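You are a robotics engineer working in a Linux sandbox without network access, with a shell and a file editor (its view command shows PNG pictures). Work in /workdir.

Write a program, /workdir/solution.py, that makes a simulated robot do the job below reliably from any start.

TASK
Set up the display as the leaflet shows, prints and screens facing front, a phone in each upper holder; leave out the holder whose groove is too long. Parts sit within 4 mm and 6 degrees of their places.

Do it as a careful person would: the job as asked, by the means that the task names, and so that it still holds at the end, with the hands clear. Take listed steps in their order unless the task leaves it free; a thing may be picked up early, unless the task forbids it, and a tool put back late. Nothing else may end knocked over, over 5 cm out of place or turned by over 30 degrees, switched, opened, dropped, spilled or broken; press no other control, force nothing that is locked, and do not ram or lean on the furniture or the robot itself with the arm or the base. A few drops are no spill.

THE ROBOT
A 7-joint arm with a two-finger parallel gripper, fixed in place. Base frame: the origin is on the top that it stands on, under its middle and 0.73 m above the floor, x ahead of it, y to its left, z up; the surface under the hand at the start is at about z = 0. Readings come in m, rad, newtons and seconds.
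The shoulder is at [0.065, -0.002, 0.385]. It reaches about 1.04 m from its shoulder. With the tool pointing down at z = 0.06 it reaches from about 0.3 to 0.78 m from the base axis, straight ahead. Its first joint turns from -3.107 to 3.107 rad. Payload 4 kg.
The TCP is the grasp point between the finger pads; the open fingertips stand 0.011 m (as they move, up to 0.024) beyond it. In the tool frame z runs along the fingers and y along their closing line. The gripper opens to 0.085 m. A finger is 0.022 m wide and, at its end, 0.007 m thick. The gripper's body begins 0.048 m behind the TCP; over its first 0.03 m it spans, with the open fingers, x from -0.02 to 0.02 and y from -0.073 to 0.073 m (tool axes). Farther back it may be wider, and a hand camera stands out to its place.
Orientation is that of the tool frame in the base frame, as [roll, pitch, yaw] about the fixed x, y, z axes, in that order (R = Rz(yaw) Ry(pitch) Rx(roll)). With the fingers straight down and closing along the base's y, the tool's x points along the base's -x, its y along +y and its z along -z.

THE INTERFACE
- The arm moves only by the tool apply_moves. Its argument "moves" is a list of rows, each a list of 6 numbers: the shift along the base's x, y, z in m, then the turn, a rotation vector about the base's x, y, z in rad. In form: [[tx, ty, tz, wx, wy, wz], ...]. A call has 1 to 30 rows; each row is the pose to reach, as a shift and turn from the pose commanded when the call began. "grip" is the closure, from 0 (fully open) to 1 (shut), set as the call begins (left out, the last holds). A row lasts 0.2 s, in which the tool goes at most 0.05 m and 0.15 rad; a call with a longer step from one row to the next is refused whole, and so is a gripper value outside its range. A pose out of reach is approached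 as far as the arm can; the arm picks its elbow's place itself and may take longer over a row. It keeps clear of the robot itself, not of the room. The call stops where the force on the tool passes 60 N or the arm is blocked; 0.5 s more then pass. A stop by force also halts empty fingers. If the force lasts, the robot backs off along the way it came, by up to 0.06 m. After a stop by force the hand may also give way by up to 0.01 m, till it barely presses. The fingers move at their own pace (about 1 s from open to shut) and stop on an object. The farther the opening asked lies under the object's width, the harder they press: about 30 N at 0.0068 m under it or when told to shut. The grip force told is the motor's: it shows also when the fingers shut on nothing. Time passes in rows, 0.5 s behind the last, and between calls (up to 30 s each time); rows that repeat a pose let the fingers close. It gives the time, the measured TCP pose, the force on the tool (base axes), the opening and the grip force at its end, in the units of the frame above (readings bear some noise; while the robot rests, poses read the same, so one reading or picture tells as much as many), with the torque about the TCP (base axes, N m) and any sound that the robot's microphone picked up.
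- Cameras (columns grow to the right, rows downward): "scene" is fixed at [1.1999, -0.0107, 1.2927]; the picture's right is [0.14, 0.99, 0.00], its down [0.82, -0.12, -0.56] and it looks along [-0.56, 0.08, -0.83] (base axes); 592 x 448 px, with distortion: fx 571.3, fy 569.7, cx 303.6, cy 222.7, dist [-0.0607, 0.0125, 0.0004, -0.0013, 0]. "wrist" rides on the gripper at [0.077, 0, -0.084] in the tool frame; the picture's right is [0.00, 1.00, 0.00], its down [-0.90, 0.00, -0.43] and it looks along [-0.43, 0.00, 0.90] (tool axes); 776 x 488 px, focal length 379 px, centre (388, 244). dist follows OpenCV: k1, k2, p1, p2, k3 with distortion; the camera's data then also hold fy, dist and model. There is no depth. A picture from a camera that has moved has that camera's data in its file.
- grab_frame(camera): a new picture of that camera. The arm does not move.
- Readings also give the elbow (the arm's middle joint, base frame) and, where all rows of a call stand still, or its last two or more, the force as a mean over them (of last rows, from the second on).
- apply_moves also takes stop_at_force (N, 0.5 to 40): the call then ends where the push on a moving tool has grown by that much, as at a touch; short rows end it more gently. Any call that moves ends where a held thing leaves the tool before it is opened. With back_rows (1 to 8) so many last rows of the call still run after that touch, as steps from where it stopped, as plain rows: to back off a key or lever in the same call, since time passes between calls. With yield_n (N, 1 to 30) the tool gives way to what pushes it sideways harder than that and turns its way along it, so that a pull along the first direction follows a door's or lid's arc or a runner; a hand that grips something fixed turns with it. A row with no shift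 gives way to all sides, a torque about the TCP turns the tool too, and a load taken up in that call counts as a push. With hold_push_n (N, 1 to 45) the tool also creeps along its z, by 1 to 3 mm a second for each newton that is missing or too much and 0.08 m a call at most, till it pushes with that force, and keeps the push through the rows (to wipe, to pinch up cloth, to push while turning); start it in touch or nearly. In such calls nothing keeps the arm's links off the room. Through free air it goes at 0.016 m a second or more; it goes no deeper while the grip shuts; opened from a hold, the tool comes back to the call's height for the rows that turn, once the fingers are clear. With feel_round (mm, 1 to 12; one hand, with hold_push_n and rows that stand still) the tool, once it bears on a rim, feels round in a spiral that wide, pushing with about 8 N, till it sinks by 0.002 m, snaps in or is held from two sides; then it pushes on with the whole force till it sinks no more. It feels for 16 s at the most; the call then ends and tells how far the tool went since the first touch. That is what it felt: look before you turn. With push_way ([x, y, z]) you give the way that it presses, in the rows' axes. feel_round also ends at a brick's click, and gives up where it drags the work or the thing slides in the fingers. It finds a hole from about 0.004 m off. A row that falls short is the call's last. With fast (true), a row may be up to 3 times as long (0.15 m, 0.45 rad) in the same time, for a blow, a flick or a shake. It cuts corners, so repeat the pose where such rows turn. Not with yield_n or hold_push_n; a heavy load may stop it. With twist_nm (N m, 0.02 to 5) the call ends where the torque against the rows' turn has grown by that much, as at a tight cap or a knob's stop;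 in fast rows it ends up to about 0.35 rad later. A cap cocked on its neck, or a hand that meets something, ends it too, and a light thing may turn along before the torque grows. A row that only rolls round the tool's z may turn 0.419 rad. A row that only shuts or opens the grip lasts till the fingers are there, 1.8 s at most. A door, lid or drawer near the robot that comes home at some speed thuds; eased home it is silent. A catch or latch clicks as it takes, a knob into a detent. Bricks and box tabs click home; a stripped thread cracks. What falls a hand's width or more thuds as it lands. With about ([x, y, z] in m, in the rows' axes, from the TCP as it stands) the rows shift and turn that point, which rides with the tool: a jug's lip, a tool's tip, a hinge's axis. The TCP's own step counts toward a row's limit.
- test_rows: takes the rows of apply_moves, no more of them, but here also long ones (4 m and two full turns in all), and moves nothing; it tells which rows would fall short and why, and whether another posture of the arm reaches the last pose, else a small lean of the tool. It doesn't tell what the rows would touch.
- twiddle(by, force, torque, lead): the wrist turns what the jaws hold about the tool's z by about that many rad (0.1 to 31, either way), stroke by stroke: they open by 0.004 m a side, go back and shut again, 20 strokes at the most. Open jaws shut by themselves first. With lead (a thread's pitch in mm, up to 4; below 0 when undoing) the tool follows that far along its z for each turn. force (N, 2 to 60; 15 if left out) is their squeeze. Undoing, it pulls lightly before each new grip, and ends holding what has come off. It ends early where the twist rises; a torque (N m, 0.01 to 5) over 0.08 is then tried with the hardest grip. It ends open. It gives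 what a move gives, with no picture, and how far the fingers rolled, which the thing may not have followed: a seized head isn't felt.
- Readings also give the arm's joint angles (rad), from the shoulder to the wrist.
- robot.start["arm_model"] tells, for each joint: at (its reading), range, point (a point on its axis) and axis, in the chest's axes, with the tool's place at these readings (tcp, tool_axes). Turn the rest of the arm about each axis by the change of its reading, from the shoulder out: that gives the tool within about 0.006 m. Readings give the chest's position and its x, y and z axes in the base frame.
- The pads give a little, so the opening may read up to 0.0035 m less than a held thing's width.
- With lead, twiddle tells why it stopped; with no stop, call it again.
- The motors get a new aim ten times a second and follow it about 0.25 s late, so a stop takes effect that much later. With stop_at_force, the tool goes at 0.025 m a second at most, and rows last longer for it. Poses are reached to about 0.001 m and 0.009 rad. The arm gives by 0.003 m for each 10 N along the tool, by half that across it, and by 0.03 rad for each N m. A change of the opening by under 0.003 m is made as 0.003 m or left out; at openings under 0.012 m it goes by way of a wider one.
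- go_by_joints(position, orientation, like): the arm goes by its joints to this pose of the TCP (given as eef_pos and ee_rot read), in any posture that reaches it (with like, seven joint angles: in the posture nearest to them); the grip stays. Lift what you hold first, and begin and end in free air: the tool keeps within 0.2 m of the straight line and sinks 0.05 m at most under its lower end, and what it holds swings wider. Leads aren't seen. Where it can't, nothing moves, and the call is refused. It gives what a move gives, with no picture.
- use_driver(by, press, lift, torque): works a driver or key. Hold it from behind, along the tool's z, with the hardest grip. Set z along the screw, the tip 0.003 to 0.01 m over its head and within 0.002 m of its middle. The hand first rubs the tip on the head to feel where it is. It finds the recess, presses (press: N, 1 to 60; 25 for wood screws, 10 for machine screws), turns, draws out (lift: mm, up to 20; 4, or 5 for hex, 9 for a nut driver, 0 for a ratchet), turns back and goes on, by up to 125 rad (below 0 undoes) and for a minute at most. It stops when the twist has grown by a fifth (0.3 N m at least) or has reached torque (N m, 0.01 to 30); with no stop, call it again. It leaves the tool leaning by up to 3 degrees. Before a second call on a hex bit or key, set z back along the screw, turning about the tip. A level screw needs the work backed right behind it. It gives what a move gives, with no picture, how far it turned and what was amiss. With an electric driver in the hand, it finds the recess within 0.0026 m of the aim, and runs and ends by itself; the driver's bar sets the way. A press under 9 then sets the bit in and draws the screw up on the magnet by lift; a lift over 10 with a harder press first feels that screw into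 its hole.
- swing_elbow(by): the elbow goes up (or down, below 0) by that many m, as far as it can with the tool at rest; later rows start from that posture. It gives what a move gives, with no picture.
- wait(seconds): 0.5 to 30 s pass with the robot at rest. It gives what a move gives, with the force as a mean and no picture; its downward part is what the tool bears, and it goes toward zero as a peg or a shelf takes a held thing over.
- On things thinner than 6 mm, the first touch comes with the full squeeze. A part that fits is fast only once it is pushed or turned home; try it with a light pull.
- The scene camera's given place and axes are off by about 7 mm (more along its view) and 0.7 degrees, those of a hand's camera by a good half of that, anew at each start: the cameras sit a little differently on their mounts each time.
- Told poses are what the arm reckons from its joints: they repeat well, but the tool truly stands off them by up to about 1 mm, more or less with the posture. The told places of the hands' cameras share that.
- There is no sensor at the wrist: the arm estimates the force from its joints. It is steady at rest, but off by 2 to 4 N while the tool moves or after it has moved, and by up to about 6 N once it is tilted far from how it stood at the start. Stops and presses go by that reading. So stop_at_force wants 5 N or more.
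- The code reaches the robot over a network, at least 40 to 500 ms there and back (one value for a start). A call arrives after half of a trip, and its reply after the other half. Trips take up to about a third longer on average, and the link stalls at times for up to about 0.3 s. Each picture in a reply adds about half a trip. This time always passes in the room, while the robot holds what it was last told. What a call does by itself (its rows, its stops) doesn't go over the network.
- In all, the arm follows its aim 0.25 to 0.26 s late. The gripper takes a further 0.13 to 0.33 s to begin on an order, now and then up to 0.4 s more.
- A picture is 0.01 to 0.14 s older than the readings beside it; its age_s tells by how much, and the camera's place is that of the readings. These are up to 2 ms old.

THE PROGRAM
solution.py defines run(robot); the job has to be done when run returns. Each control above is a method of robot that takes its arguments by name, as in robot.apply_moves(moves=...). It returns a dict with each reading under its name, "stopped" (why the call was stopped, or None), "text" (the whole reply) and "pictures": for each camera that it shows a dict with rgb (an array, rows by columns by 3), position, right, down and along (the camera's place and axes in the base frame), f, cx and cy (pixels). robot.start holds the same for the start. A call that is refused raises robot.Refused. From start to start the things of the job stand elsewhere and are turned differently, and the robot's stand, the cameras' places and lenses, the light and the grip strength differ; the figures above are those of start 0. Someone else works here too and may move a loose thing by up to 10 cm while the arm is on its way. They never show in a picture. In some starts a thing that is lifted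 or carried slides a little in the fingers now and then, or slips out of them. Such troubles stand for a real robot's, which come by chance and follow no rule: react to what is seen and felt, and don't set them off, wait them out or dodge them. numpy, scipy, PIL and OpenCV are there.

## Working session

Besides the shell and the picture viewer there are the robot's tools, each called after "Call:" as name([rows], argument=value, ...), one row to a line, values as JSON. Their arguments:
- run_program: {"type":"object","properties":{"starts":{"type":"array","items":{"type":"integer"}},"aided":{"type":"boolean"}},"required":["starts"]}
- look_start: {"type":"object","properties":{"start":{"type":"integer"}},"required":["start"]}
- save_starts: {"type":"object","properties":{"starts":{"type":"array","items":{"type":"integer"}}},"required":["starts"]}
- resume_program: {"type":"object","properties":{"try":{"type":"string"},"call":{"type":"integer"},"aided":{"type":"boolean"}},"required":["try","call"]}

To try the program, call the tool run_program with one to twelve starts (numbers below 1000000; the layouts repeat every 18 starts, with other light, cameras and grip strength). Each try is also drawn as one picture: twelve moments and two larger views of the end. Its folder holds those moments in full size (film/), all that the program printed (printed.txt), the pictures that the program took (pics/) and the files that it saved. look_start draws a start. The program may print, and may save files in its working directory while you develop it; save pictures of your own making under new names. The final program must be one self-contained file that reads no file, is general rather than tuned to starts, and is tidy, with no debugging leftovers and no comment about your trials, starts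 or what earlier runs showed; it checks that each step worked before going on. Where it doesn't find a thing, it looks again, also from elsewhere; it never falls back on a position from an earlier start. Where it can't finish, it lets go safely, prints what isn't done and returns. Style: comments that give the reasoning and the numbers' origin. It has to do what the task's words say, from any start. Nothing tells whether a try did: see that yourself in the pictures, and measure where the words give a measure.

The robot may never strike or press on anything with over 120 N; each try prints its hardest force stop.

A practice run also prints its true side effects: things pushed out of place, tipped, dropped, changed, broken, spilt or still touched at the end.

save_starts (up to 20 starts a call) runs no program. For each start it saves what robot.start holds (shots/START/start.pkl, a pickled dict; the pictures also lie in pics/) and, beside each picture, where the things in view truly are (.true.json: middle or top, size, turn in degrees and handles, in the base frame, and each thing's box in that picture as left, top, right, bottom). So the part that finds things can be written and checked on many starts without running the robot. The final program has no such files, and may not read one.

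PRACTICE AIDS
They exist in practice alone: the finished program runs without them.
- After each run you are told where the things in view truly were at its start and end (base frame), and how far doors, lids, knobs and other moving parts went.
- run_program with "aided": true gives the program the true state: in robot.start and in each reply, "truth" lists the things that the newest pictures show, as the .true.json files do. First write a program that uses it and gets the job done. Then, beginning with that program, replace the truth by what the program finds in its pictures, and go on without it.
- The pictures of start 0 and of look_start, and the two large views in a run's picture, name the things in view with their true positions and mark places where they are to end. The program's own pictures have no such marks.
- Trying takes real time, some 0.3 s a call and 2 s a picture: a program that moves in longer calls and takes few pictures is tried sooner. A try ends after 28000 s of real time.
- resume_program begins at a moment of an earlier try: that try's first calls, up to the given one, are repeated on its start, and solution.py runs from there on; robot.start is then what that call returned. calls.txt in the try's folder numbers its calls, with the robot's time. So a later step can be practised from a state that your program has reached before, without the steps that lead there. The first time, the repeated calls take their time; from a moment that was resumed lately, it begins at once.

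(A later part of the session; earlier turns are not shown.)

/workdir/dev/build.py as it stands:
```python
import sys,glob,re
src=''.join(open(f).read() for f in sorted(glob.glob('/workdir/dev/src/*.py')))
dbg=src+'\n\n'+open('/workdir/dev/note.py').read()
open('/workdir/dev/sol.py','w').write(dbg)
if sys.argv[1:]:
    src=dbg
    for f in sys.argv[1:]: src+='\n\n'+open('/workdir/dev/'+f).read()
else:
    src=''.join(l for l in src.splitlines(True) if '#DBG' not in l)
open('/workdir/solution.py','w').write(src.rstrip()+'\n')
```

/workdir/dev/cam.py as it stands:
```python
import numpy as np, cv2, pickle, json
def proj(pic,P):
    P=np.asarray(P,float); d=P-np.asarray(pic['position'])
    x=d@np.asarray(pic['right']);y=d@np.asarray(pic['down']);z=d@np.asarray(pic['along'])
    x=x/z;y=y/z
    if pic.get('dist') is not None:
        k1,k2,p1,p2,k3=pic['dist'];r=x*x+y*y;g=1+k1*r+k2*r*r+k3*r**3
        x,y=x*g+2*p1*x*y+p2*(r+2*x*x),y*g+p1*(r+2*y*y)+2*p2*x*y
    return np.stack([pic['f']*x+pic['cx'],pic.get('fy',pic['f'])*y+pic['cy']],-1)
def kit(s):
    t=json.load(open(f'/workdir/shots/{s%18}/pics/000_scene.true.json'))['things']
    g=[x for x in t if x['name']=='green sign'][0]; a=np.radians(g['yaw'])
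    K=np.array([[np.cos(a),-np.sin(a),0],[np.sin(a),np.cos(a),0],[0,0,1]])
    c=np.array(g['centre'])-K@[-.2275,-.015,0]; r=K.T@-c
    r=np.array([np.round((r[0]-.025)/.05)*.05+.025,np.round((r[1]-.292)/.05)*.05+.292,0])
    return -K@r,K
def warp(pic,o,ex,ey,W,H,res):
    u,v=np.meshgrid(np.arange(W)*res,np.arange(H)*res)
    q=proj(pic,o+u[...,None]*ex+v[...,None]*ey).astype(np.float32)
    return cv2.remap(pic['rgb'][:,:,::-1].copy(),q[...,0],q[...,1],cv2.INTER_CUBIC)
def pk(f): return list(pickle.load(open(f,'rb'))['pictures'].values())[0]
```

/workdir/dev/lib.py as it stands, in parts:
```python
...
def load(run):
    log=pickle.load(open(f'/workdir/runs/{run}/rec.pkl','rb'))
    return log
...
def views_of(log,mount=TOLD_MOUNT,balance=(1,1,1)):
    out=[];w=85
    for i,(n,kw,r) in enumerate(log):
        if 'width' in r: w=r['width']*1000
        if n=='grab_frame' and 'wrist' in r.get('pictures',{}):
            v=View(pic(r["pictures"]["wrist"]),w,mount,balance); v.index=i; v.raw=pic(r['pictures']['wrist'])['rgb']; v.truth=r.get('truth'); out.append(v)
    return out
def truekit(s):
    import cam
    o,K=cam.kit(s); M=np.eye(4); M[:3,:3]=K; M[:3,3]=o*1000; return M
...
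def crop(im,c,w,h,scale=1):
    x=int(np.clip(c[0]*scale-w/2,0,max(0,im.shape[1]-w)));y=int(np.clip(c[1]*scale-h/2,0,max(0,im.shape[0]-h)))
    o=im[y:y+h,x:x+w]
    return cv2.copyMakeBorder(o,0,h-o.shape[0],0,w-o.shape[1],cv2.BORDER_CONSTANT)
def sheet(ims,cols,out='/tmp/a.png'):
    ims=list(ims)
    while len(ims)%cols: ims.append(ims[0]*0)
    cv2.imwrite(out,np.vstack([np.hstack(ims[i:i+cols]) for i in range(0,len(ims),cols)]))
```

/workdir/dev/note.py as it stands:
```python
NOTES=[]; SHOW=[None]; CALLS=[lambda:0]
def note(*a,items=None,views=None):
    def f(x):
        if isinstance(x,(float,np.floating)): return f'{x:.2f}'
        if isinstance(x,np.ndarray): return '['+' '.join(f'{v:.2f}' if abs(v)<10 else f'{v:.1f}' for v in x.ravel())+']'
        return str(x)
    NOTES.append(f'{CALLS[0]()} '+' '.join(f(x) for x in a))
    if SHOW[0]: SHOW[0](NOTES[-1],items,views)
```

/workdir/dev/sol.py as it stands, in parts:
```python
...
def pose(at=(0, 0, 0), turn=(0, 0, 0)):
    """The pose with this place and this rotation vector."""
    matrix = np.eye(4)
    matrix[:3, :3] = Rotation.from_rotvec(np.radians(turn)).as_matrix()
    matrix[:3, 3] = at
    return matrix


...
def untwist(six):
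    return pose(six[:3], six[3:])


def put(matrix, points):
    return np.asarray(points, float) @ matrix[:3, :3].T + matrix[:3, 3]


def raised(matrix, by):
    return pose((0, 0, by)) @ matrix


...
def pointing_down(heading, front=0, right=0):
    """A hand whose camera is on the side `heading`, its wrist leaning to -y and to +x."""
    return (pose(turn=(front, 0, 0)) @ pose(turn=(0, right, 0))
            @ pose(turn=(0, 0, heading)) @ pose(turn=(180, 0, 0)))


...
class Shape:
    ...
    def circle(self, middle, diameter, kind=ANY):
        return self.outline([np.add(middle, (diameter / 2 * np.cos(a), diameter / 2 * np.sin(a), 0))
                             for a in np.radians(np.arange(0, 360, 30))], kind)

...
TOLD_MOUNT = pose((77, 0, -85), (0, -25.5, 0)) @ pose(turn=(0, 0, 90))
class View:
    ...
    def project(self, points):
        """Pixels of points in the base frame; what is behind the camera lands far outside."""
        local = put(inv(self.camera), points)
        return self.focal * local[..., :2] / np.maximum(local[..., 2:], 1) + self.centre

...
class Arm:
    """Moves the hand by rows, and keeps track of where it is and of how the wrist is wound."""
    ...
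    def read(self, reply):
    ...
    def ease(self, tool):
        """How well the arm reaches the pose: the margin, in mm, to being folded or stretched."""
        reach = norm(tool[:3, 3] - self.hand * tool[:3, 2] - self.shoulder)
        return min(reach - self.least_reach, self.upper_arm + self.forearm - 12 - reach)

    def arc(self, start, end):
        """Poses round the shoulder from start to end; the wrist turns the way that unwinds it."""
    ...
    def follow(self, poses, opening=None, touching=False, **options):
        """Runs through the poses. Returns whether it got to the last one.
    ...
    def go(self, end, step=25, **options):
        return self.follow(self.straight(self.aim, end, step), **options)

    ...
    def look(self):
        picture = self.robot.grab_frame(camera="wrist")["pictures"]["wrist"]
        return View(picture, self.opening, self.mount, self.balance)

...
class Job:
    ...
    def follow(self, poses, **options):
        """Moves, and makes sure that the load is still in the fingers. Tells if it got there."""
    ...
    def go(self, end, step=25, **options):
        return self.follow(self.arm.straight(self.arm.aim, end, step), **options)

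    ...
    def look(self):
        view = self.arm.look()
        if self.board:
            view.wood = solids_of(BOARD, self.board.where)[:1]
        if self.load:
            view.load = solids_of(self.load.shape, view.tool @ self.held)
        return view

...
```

View /tmp/a.png

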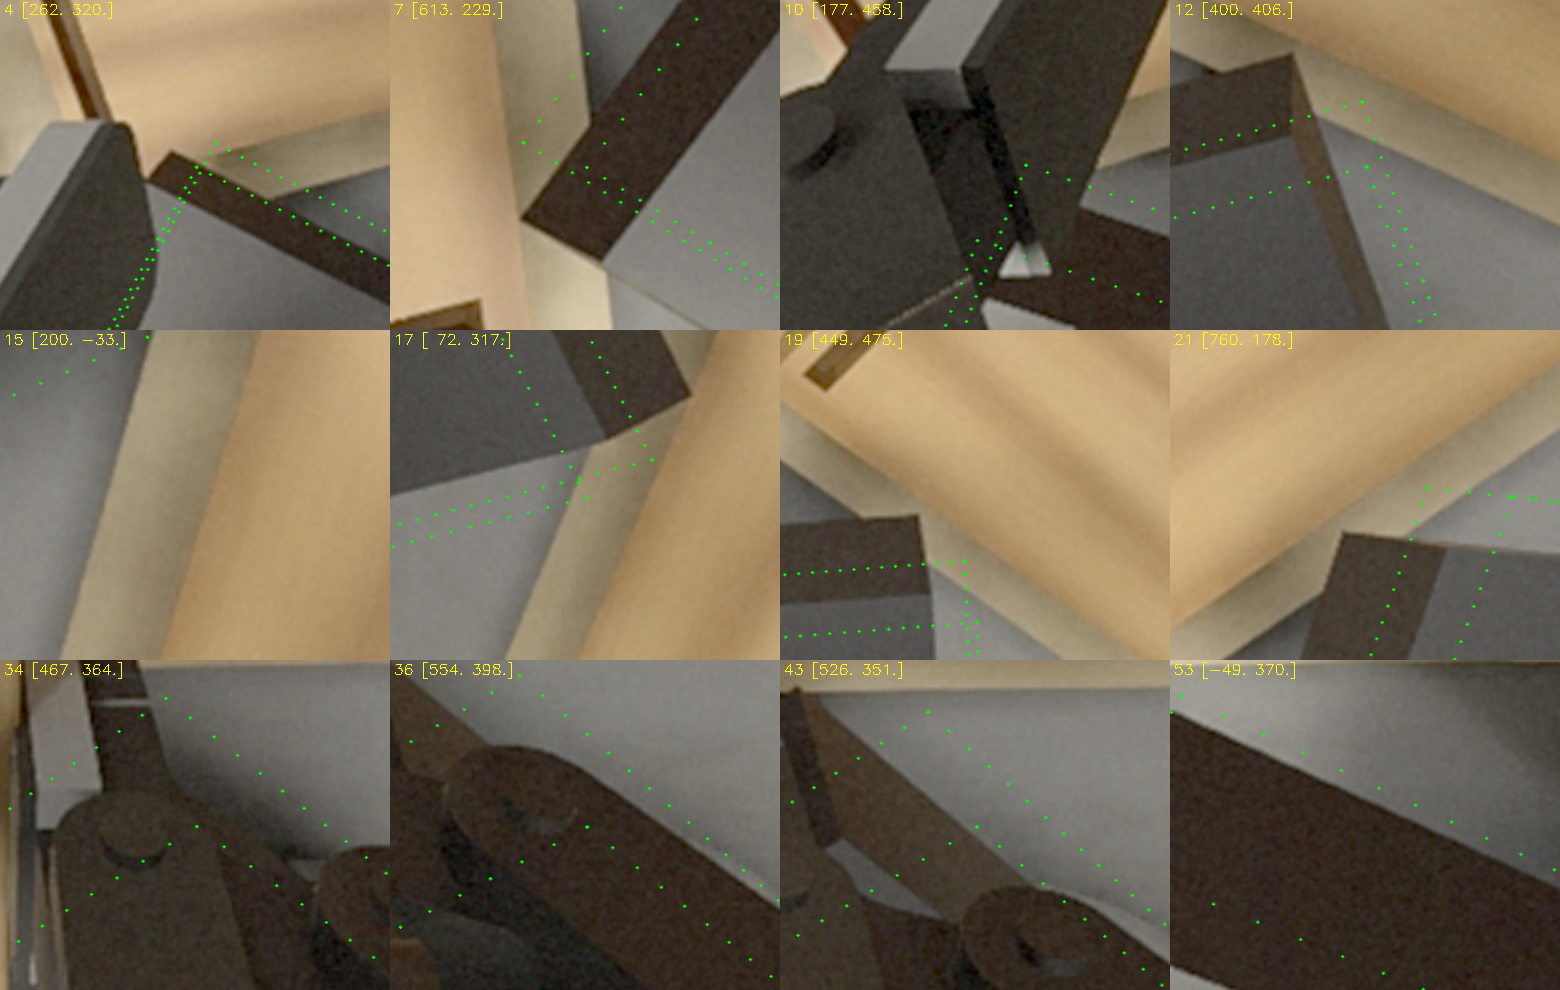

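```bash
cd /workdir/dev; python3 - <<'E'
from lib import *
from scipy.optimize import least_squares
M=TOLD_MOUNT@untwist([0.54,2.83,2.44,0,.7,.62])
log2=load('016_start3'); W={v.index:v for v in views_of(log2,M)}
idx=(4,7,10,12,15,17,19,21,34,36,43,53)
def px(i,X,Y):
    k=idx.index(i); X-=390*(k%4); Y-=330*(k//4)
    c=np.clip(W[i].project(np.array((135,200,100.))),0,(776,488))
    x=int(np.clip(c[0]*3-195,0,776*3-390)); y=int(np.clip(c[1]*3-165,0,488*3-330))
    return (np.array([x+X,y+Y])+.5)/3-.5
top={4:(147,180),7:(604,261),12:(1292,134),17:(607,440),19:(930,594),21:(1447,548),43:(826,848)}
bot={4:(171,151),7:(522,217),12:(1292,54),17:(691,396),19:(918,516),21:(1343,533),43:(797,688)}
for d in (top,bot):
    r=least_squares(lambda p:np.concatenate([W[i].project(p)-px(i,*d[i]) for i in d]),[135,200,90.]); print(r.x,r.fun)
K=truekit(3); print(put(inv(K),[r.x]))
E
```

```text
[119.74 215.09 102.32] [-2.07  1.2   0.09  0.85 -1.92  1.16 -0.86 -0.34 -0.37  0.13 -0.77  0.7   2.88 -2.31]
[120.27 214.5   68.64] [ 0.34 -0.07 -0.62  0.12 -0.11  0.42 -0.55 -0.02 -0.09 -0.16 -0.15 -0.5  -0.3   0.19]
[[ 91.63 105.28  68.64]]
```

```bash
cd /workdir/dev; python3 - <<'E'
from lib import *
import cam
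ims=[]
for s in (0,1,3,12,14,16,4,5,9,15,17,10):
    st=pickle.load(open(f'../shots/{s}/start.pkl','rb')); p=st['pictures']['scene']
    im=np.clip((p['rgb'][:,:,::-1]/255.)**.6*255,0,255).astype(np.uint8).copy(); im=cv2.resize(im,None,fx=2.5,fy=2.5,interpolation=cv2.INTER_CUBIC)
    P=np.array([(-150,-150,100),(120,-150,100),(120,215,100),(-150,215,100)],float)
    for a,b in zip(P,P[1:]):
        for q in cam.proj(p,np.linspace(a,b,25)/1e3): cv2.circle(im,tuple(np.round(((q+.5)*2.5-.5)*16).astype(int)),16,(0,255,0),-1,cv2.LINE_AA,4)
    c=cam.proj(p,np.array([60,60,100])/1e3)
    o=crop(im,c,520,390,2.5).copy(); cv2.putText(o,str(s),(3,14),0,.5,(0,255,255),1); ims.append(o)
    print(s,put(inv(truekit(s)),[(120,215,100),(120,-150,100)])[:,:2].round().tolist())
sheet(ims,3)
E
```

```text
0 [[142.0, 155.0], [-116.0, 413.0]]
1 [[92.0, 105.0], [-166.0, 363.0]]
3 [[92.0, 105.0], [-166.0, 363.0]]
12 [[142.0, 105.0], [-116.0, 363.0]]
14 [[92.0, 105.0], [-166.0, 363.0]]
16 [[92.0, 105.0], [-166.0, 363.0]]
4 [[290.0, 172.0], [-75.0, 172.0]]
5 [[240.0, 172.0], [-125.0, 172.0]]
9 [[340.0, 172.0], [-25.0, 172.0]]
15 [[240.0, 172.0], [-125.0, 172.0]]
17 [[340.0, 172.0], [-25.0, 172.0]]
10 [[42.0, 155.0], [-216.0, 413.0]]
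```

View /tmp/a.png

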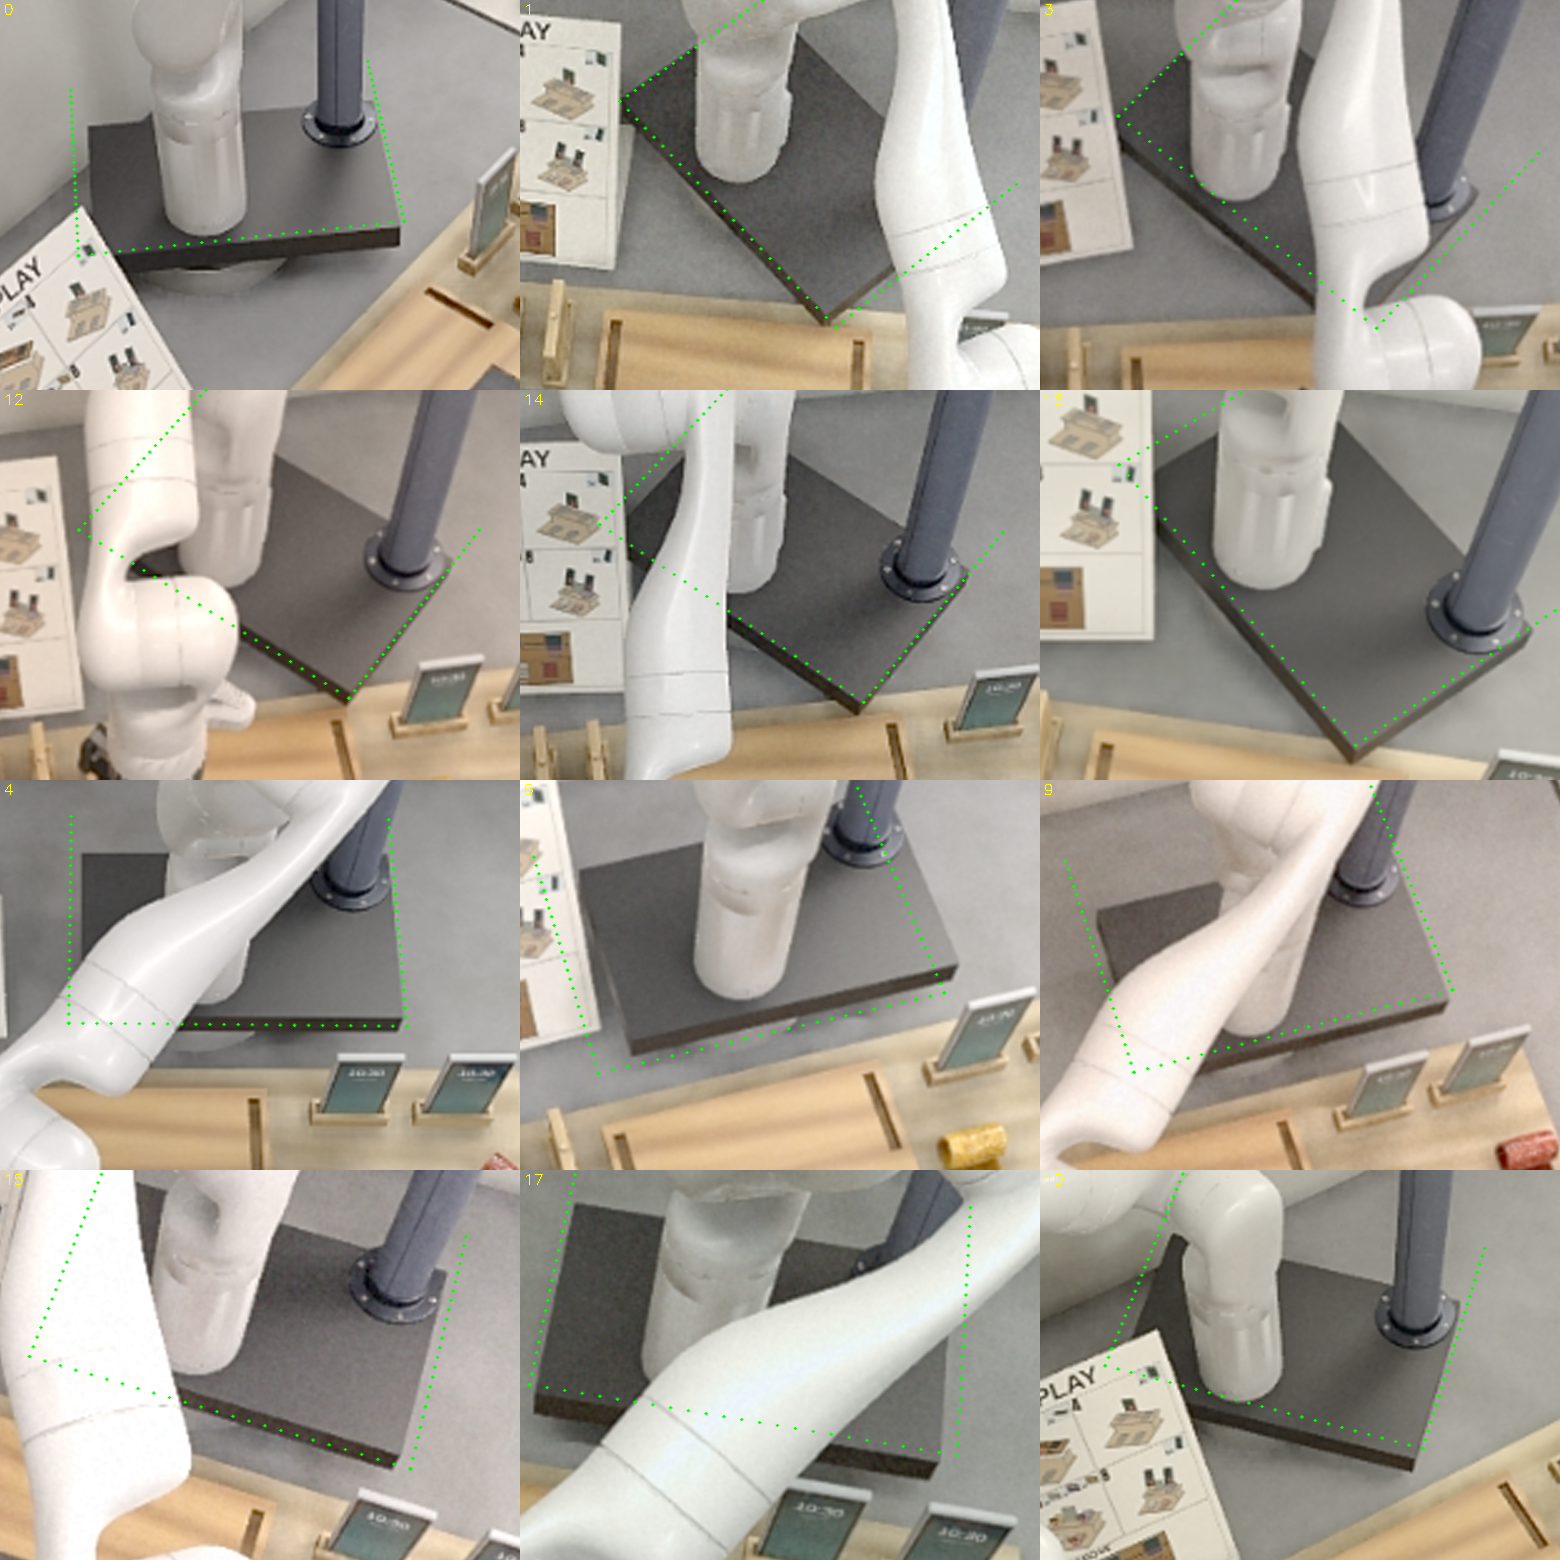

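```bash
cd /workdir/dev; cat > exp3.py <<'E'
def _run(robot):
    arm=Arm(robot); K=pose((259.5,223.4,12),(0,0,134.9))
    def rep(tag):
        r=robot.apply_moves(moves=[[0]*6]*2); arm.read(r)
        print(tag,(inv(K)@arm.at)[:3,3],K[:3,:3].T@arm.force,[(t['name'][-6:],put(inv(K),np.array(t['centre'])*1e3),t['yaw'],t['tilt']) for t in r['truth'] if 'plinth' in t['name'] or 'board' in t['name']])
    T=lambda x,y,z:K@pose((x,y,z+24))@pointing_down(-90,10)
    t=T(0,142,200); print(arm.ease(t),arm.ease(T(0,142,5)))
    arm.follow(arm.arc(arm.aim,t),opening=0); arm.look()
    arm.go(T(0,142,30)); arm.go(T(0,142,5),3,stop_at_force=8); rep('down'); arm.look()
    for y in (128,118,108):
        arm.go(T(0,y,5),2,touching=True,stop_at_force=25); rep(f'push {bool(arm.stopped)}')
    arm.go(T(0,125,5),4); arm.go(T(0,125,200)); arm.look(); rep('end')
E
python3 build.py hook.py exp3.py
```

```text
(no output)
```

Call:
resume_program(try="016_start3", call=24, aided=true)

```text
start 3: the program ran to its end; ended at 116 s after 17 calls; force stops 0; side effects: fair plinth is still touched; picture: runs/021_start3/film.png
truly, at the start (base frame, m): display riser middle [0.383, -0.013, 0.057], turned 135.0 degrees; display riser middle [0.342, 0.028, 0.057], turned 135.0 degrees; display shelf middle [0.564, -0.069, 0.029], turned 37.0 degrees; green sign middle [0.431, 0.074, 0.062], turned 135.0 degrees; dummy phone middle [0.023, 0.327, 0.085], turned 135.0 degrees; yellow phone holder middle [0.124, 0.385, 0.033], turned 45.0 degrees; yellow name tile middle [0.555, 0.141, 0.027], turned 135.0 degrees; dummy phone middle [-0.059, 0.408, 0.085], turned 135.0 degrees; purple phone holder middle [0.138, 0.527, 0.033], turned 45.0 degrees; purple name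 tile middle [0.502, 0.194, 0.027], turned 135.0 degrees; white phone holder middle [0.201, 0.463, 0.033], turned 45.0 degrees; white name tile middle [0.513, 0.098, 0.027], turned 135.0 degrees; red phone holder middle [-0.009, 0.495, 0.032], turned 139.0 degrees; red name tile middle [0.46, 0.151, 0.027], turned 135.0 degrees; display plinth middle [0.26, 0.224, 0.021], turned 135.0 degrees; display ware board middle [0.274, 0.238, 0.021], turned 135.0 degrees
truly, at the end (base frame, m): display riser middle [0.383, -0.013, 0.057], turned 135.0 degrees; display riser middle [0.342, 0.028, 0.057], turned 135.0 degrees; display shelf middle [0.564, -0.069, 0.029], turned 37.0 degrees; green sign middle [0.431, 0.074, 0.062], turned 135.0 degrees; dummy phone middle [0.023, 0.327, 0.085], turned 135.0 degrees; yellow phone holder middle [0.124, 0.385, 0.033], turned 45.0 degrees; yellow name tile middle [0.555, 0.141, 0.027], turned 135.0 degrees; dummy phone middle [-0.059, 0.408, 0.085], turned 135.0 degrees; purple phone holder middle [0.138, 0.527, 0.033], turned 45.0 degrees; purple name tile middle [0.502, 0.194, 0.027], turned 135.0 degrees; white phone holder middle [0.201, 0.463, 0.033], turned 45.0 degrees; white name tile middle [0.513, 0.098, 0.027], turned 135.0 degrees; red phone holder middle [-0.009, 0.495, 0.032], turned 139.0 degrees; red name tile middle [0.46, 0.151, 0.027], turned 135.0 degrees; display plinth middle [0.259, 0.224, 0.021], turned 135.0 degrees; display ware board middle [0.274, 0.238, 0.021], turned 135.0 degrees
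19.639986615735268 -28.001438787734685
down [  0.11 139.8  161.4 ] [0.7 1.7 1. ] [('plinth', array([ 0.07, -0.78,  9.  ]), 135.0, 0), (' board', array([  0.11, -20.58,   9.  ]), 135.0, 0)]
push False [ -0.1  136.61 149.1 ] [-0.57  1.27  1.8 ] [('plinth', array([ 0.07, -0.78,  9.  ]), 135.0, 0), (' board', array([  0.11, -20.58,   9.  ]), 135.0, 0)]
push False [  0.69 129.9  121.2 ] [0.85 0.85 1.5 ] [('plinth', array([ 0.07, -0.78,  9.  ]), 135.0, 0), (' board', array([  0.11, -20.58,   9.  ]), 135.0, 0)]
push True [ -0.69 111.23  43.6 ] [0.92 0.36 1.4 ] [('plinth', array([ 0.07, -0.78,  9.  ]), 135.0, 0), (' board', array([  0.11, -20.58,   9.  ]), 135.0, 0)]
end [ -0.69 112.64  43.2 ] [ -2.88 -13.37  42.5 ] [('plinth', array([ 0.78, -0.07,  9.  ]), 135.0, 0), (' board', array([  0.11, -20.58,   9.  ]), 135.0, 0)]
```

```bash
cd /workdir/dev; cat > exp3.py <<'E'
def _run(robot):
    arm=Arm(robot); K=pose((259.5,223.4,12),(0,0,134.9))
    def rep(tag):
        r=robot.apply_moves(moves=[[0]*6]*2); arm.read(r)
        print(tag,put(inv(K)@arm.at,(0,0,11)),K[:3,:3].T@arm.force,[(t['name'][-6:],put(inv(K),np.array(t['centre'])*1e3),t['yaw'],t['tilt']) for t in r['truth'] if 'plinth' in t['name'] or 'board' in t['name']])
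    T=lambda x,y,z:K@pose((x,y,z))@pointing_down(-90,25)@pose((0,0,-11))
    t=T(0,150,200); print(arm.ease(t),arm.ease(T(0,150,8)))
    arm.follow(arm.arc(arm.aim,t),opening=85); arm.look()
    arm.go(T(0,150,35)); arm.go(T(0,150,8),3,stop_at_force=8); rep('down'); arm.look()
    for y in (138,128,118,110):
        arm.go(T(0,y,8),2,touching=True,stop_at_force=25); rep(f'push {bool(arm.stopped)}')
    arm.go(pose(K[:3,:3]@(0,8,0))@arm.at,4); arm.go(raised(arm.aim,150)); arm.look(); rep('end')
E
python3 build.py hook.py exp3.py
```

```text
(no output)
```

Call:
resume_program(try="016_start3", call=24, aided=true)

```text
start 3: the program ran to its end; ended at 103 s after 18 calls; force stops 0; side effects: none; picture: runs/022_start3/film.png
truly, at the start (base frame, m): display riser middle [0.383, -0.013, 0.057], turned 135.0 degrees; display riser middle [0.342, 0.028, 0.057], turned 135.0 degrees; display shelf middle [0.564, -0.069, 0.029], turned 37.0 degrees; green sign middle [0.431, 0.074, 0.062], turned 135.0 degrees; dummy phone middle [0.023, 0.327, 0.085], turned 135.0 degrees; yellow phone holder middle [0.124, 0.385, 0.033], turned 45.0 degrees; yellow name tile middle [0.555, 0.141, 0.027], turned 135.0 degrees; dummy phone middle [-0.059, 0.408, 0.085], turned 135.0 degrees; purple phone holder middle [0.138, 0.527, 0.033], turned 45.0 degrees; purple name tile middle [0.502, 0.194, 0.027], turned 135.0 degrees; white phone holder middle [0.201, 0.463, 0.033], turned 45.0 degrees; white name tile middle [0.513, 0.098, 0.027], turned 135.0 degrees; red phone holder middle [-0.009, 0.495, 0.032], turned 139.0 degrees; red name tile middle [0.46, 0.151, 0.027], turned 135.0 degrees; display plinth middle [0.26, 0.224, 0.021], turned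 135.0 degrees; display ware board middle [0.274, 0.238, 0.021], turned 135.0 degrees
truly, at the end (base frame, m): display riser middle [0.383, -0.013, 0.057], turned 135.0 degrees; display riser middle [0.342, 0.028, 0.057], turned 135.0 degrees; display shelf middle [0.564, -0.069, 0.029], turned 37.0 degrees; green sign middle [0.431, 0.074, 0.062], turned 135.0 degrees; dummy phone middle [0.023, 0.327, 0.085], turned 135.0 degrees; yellow phone holder middle [0.124, 0.385, 0.033], turned 45.0 degrees; yellow name tile middle [0.555, 0.141, 0.027], turned 135.0 degrees; dummy phone middle [-0.059, 0.408, 0.085], turned 135.0 degrees; purple phone holder middle [0.138, 0.527, 0.033], turned 45.0 degrees; purple name tile middle [0.502, 0.194, 0.027], turned 135.0 degrees; white phone holder middle [0.201, 0.463, 0.033], turned 45.0 degrees; white name tile middle [0.513, 0.098, 0.027], turned 135.0 degrees; red phone holder middle [-0.009, 0.495, 0.032], turned 139.0 degrees; red name tile middle [0.46, 0.151, 0.027], turned 135.0 degrees; display plinth middle [0.26, 0.224, 0.021], turned 135.0 degrees; display ware board middle [0.274, 0.238, 0.021], turned 135.0 degrees
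65.09935174306923 51.359253851018195
down [ -0.3  150.12  92.74] [0.14 1.13 1.3 ] [('plinth', array([ 0.07, -0.78,  9.  ]), 135.0, 0), (' board', array([  0.11, -20.58,   9.  ]), 135.0, 0)]
push False [ -0.3  150.12  92.74] [0.14 1.13 1.3 ] [('plinth', array([ 0.07, -0.78,  9.  ]), 135.0, 0), (' board', array([  0.11, -20.58,   9.  ]), 135.0, 0)]
push False [ -0.3  150.12  92.74] [0.07 1.06 1.3 ] [('plinth', array([ 0.07, -0.78,  9.  ]), 135.0, 0), (' board', array([  0.11, -20.58,   9.  ]), 135.0, 0)]
push False [ -0.3  150.12  92.74] [0.07 1.06 1.2 ] [('plinth', array([ 0.07, -0.78,  9.  ]), 135.0, 0), (' board', array([  0.11, -20.58,   9.  ]), 135.0, 0)]
push False [ -0.3  150.12  92.74] [-0.    0.99  1.2 ] [('plinth', array([ 0.07, -0.78,  9.  ]), 135.0, 0), (' board', array([  0.11, -20.58,   9.  ]), 135.0, 0)]
end [  0.41 150.4  242.44] [-1.06  0.35 -1.3 ] [('plinth', array([ 0.07, -0.78,  9.  ]), 135.0, 0), (' board', array([  0.11, -20.58,   9.  ]), 135.0, 0)]
```

```bash
cd /workdir/dev; python3 - <<'E'
from lib import *
log=load('022_start3'); print(log[3][2]['text'][-400:]); print(log[4][2]['text'][-400:])
E
cat > exp3.py <<'E'
def _run(robot):
    arm=Arm(robot); K=pose((259.5,223.4,12),(0,0,134.9))
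    def rep(tag):
        r=robot.apply_moves(moves=[[0]*6]*2); arm.read(r)
        print(tag,put(inv(K)@arm.at,(0,0,11)),K[:3,:3].T@arm.force,[(t['name'][-6:],put(inv(K),np.array(t['centre'])*1e3),t['yaw'],t['tilt']) for t in r['truth'] if 'plinth' in t['name'] or 'board' in t['name']])
    T=lambda x,y,z:K@pose((x,y,z))@pointing_down(-90,0)@pose((0,0,-11))
    t=T(0,-70,150); print(arm.ease(t),arm.ease(T(0,-70,8)))
    arm.follow(arm.arc(arm.aim,t),opening=85); arm.look()
    arm.go(T(0,-70,35)); arm.go(T(0,-70,8),1.5,touching=True,stop_at_force=8); rep('down'); arm.look()
    z=put(inv(K)@arm.at,(0,0,11))[2]-0.5
    for y in (-76,-82,-90,-100):
        arm.go(T(0,y,z),2,touching=True,stop_at_force=25); rep(f'push {bool(arm.stopped)}')
    arm.go(pose(K[:3,:3]@(0,4,0))@arm.at,4); arm.go(raised(arm.aim,150)); arm.look(); rep('end')
E
python3 build.py hook.py exp3.py
```

```text
grip_force: 0.0
joint angles: [0.618, 0.724, -0.293, 2.386, 0.302, 0.518, -0.396]
elbow: [0.2889, 0.1559, 0.7009]
out of reach, approached as far as the arm can: row 5 (row 5: the arm would meet the robot's body; short by 0.01 m and 0.0 rad)
joints allow a turn about the tool's z of: [4.712, 0.0]
chest position: [0.0001, 0.0, 0.3849]
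chest axes: [[1.0, 0.0, 0.0], [0.0, 1.0, 0.0], [0.0, 0.0, 1.0]]
0853
grip_force: 0.1
joint angles: [0.62, 0.723, -0.293, 2.388, 0.302, 0.517, -0.398]
elbow: [0.2891, 0.156, 0.702]
out of reach, approached as far as the arm can: row 2 (row 2: the arm would meet the robot's body; short by 0.005 m and 0.0 rad)
joints allow a turn about the tool's z of: [0.0, 0.0]
chest position: [0.0001, 0.0, 0.3849]
chest axes: [[1.0, 0.0, 0.0], [0.0, 1.0, 0.0], [0.0, 0.0, 1.0]]
```

Call:
resume_program(try="016_start3", call=24, aided=true)

```text
start 3: the program ran to its end; ended at 108 s after 18 calls; force stops 0; side effects: none; picture: runs/023_start3/film.png
truly, at the start (base frame, m): display riser middle [0.383, -0.013, 0.057], turned 135.0 degrees; display riser middle [0.342, 0.028, 0.057], turned 135.0 degrees; display shelf middle [0.564, -0.069, 0.029], turned 37.0 degrees; green sign middle [0.431, 0.074, 0.062], turned 135.0 degrees; dummy phone middle [0.023, 0.327, 0.085], turned 135.0 degrees; yellow phone holder middle [0.124, 0.385, 0.033], turned 45.0 degrees; yellow name tile middle [0.555, 0.141, 0.027], turned 135.0 degrees; dummy phone middle [-0.059, 0.408, 0.085], turned 135.0 degrees; purple phone holder middle [0.138, 0.527, 0.033], turned 45.0 degrees; purple name tile middle [0.502, 0.194, 0.027], turned 135.0 degrees; white phone holder middle [0.201, 0.463, 0.033], turned 45.0 degrees; white name tile middle [0.513, 0.098, 0.027], turned 135.0 degrees; red phone holder middle [-0.009, 0.495, 0.032], turned 139.0 degrees; red name tile middle [0.46, 0.151, 0.027], turned 135.0 degrees; display plinth middle [0.26, 0.224, 0.021], turned 135.0 degrees; display ware board middle [0.274, 0.238, 0.021], turned 135.0 degrees
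truly, at the end (base frame, m): display riser middle [0.383, -0.013, 0.057], turned 135.0 degrees; display riser middle [0.342, 0.028, 0.057], turned 135.0 degrees; display shelf middle [0.564, -0.069, 0.029], turned 37.0 degrees; green sign middle [0.431, 0.074, 0.062], turned 135.0 degrees; dummy phone middle [0.023, 0.327, 0.085], turned 135.0 degrees; yellow phone holder middle [0.124, 0.385, 0.033], turned 45.0 degrees; yellow name tile middle [0.555, 0.141, 0.027], turned 135.0 degrees; dummy phone middle [-0.059, 0.408, 0.085], turned 135.0 degrees; purple phone holder middle [0.138, 0.527, 0.033], turned 45.0 degrees; purple name tile middle [0.502, 0.194, 0.027], turned 135.0 degrees; white phone holder middle [0.201, 0.463, 0.033], turned 45.0 degrees; white name tile middle [0.513, 0.098, 0.027], turned 135.0 degrees; red phone holder middle [-0.009, 0.495, 0.032], turned 139.0 degrees; red name tile middle [0.46, 0.151, 0.027], turned 135.0 degrees; display plinth middle [0.274, 0.239, 0.021], turned 135.0 degrees; display ware board middle [0.274, 0.238, 0.021], turned 135.0 degrees
138.8196154168544 128.8009520590589
down [ -0.5  -70.24  15.7 ] [-1.06  1.34  1.8 ] [(' board', array([  0.11, -20.58,   9.  ]), 135.0, 0), ('plinth', array([ 0.07, -0.78,  9.  ]), 135.0, 0)]
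push False [  0.05 -74.58  15.3 ] [-0.22  3.61  5.6 ] [(' board', array([  0.11, -20.58,   9.  ]), 135.0, 0), ('plinth', array([ 0.07, -0.78,  9.  ]), 135.0, 0)]
push False [  0.06 -78.8   15.5 ] [1.12 5.23 4.9 ] [(' board', array([  0.11, -20.58,   9.  ]), 135.0, 0), ('plinth', array([ 0.07, -0.78,  9.  ]), 135.0, 0)]
push False [ -0.34 -84.99  15.4 ] [-0.22  7.    5.8 ] [(' board', array([  0.11, -20.58,   9.  ]), 135.0, 0), ('plinth', array([ 0.08, -6.43,  9.  ]), 135.0, 0)]
push False [  0.17 -99.52  15.5 ] [0.48 8.98 7.2 ] [('plinth', array([  0.81, -21.28,   9.  ]), 135.0, 0), (' board', array([  0.11, -20.58,   9.  ]), 135.0, 0)]
end [   0.66 -100.34  164.3 ] [-0.64  1.77 -1.1 ] [('plinth', array([  0.81, -21.28,   9.  ]), 135.0, 0), (' board', array([  0.11, -20.58,   9.  ]), 135.0, 0)]
```

View /workdir/runs/023_start3/film.png

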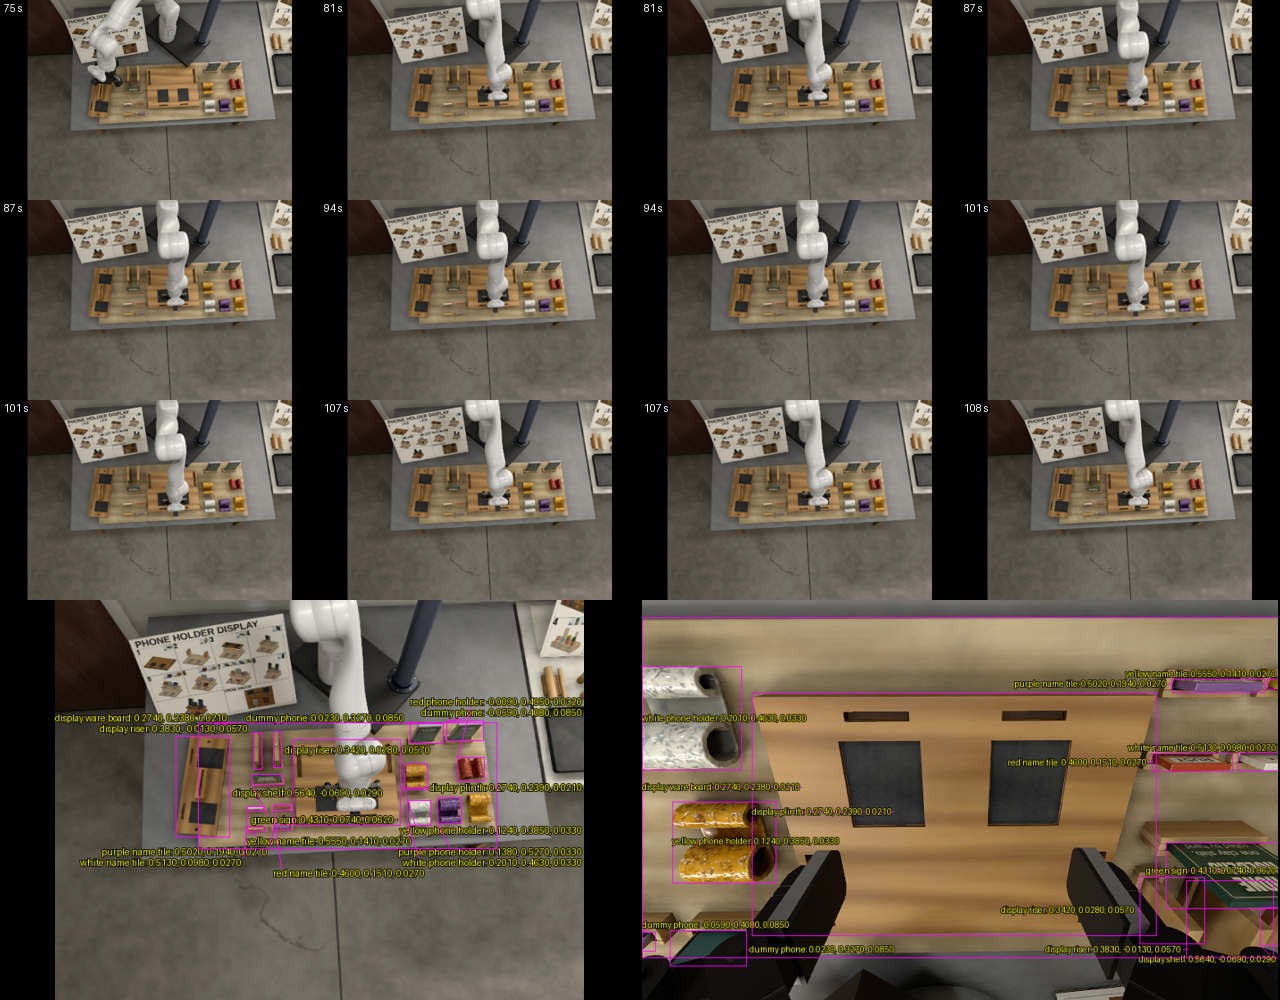

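```bash
cd /workdir; ls pics | head -30; cat shots/3/pics/000_scene.true.json | head -c 2500; ls runs/002_start1/pics | head -40
```

```text
all0.png
all1.png
f0.png
f1.png
l1.png
l2.png
l3.png
m1.png
m2.png
{"time_s": 0.0, "things": [{"name": "display riser", "centre": [0.383, -0.013, 0.057], "size": [0.012, 0.09, 0.089], "yaw": 135.0, "tilt": 0, "foot_top_z": [0.012, 0.101], "box": [222, 148, 231, 189]}, {"name": "display riser", "centre": [0.342, 0.028, 0.057], "size": [0.012, 0.09, 0.089], "yaw": 135.0, "tilt": 0, "foot_top_z": [0.012, 0.101], "box": [244, 147, 253, 187]}, {"name": "display shelf", "centre": [0.564, -0.069, 0.029], "size": [0.3, 0.118, 0.034], "yaw": 37.0, "tilt": 0, "foot_top_z": [0.012, 0.046], "box": [135, 152, 195, 265]}, {"name": "green sign", "centre": [0.431, 0.074, 0.062], "size": [0.08, 0.006, 0.1], "yaw": 135.0, "tilt": 0, "foot_top_z": [0.012, 0.112], "box": [220, 195, 254, 206]}, {"name": "dummy phone", "centre": [0.023, 0.327, 0.085], "size": [0.071, 0.01, 0.146], "yaw": 135.0, "tilt": 0, "foot_top_z": [0.012, 0.158], "box": [405, 138, 434, 159]}, {"name": "yellow phone holder", "centre": [0.124, 0.385, 0.033], "size": [0.074, 0.06, 0.041], "yaw": 45.0, "tilt": 0, "foot_top_z": [0.012, 0.053], "box": [391, 183, 416, 212]}, {"name": "yellow name tile", "centre": [0.555, 0.141, 0.027], "size": [0.048, 0.006, 0.03], "yaw": 135.0, "tilt": 0, "foot_top_z": [0.012, 0.042], "box": [215, 254, 235, 259]}, {"name": "dummy phone", "centre": [-0.059, 0.408, 0.085], "size": [0.071, 0.01, 0.146], "yaw": 135.0, "tilt": 0, "foot_top_z": [0.012, 0.158], "box": [438, 135, 479, 157]}, {"name": "purple phone holder", "centre": [0.138, 0.527, 0.033], "size": [0.074, 0.06, 0.041], "yaw": 45.0, "tilt": 0, "foot_top_z": [0.012, 0.053], "box": [428, 221, 454, 250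]}, {"name": "purple name tile", "centre": [0.502, 0.194, 0.027], "size": [0.048, 0.006, 0.03], "yaw": 135.0, "tilt": 0, "foot_top_z": [0.012, 0.042], "box": [244, 252, 264, 257]}, {"name": "white phone holder", "centre": [0.201, 0.463, 0.033], "size": [0.074, 0.06, 0.041], "yaw": 45.0, "tilt": 0, "foot_top_z": [0.012, 0.053], "box": [394, 224, 420, 252]}, {"name": "white name tile", "centre": [0.513, 0.098, 0.027], "size": [0.048, 0.006, 0.03], "yaw": 135.0, "tilt": 0, "foot_top_z": [0.012, 0.042], "box": [215, 231, 234, 236]}, {"name": "red phone holder", "centre": [-0.009, 0.495, 0.032], "size": [0.073, 0.06, 0.041], "yaw": 139.0, "tilt": 0, "foot_top_z": [0.012, 0.053], "box": [450, 176, 480, 202]}, {"name": "red name tile", "centre": [0.46, 0.151, 0.027], "size": [0.048, 0.006, 0.03], "yaw": 135.0, "tilt": 0, "foot_top_z": [0.012, 0.042], "box": [244, 229, 263, 235]}, {"name": "display pl000_scene.json
000_scene.png
000_wrist.json
000_wrist.png
```

```bash
cd /workdir; python3 -c "
import cv2
for f in ('l1','l2','l3'): print(f,cv2.imread(f'pics/{f}.png').shape)"; python3 -c "
import json;d=json.load(open('shots/3/pics/000_scene.true.json'));print(d.keys());print([ (t['name'],[k for k in t if k not in ('name','centre','size','yaw','tilt','foot_top_z','box')]) for t in d['things']])"
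```

```text
l1 (1172, 1862, 3)
l2 (1952, 1552, 3)
l3 (1560, 1200, 3)
dict_keys(['time_s', 'things'])
[('display riser', []), ('display riser', []), ('display shelf', []), ('green sign', []), ('dummy phone', []), ('yellow phone holder', []), ('yellow name tile', []), ('dummy phone', []), ('purple phone holder', []), ('purple name tile', []), ('white phone holder', []), ('white name tile', []), ('red phone holder', []), ('red name tile', []), ('display plinth', []), ('display ware board', [])]
```

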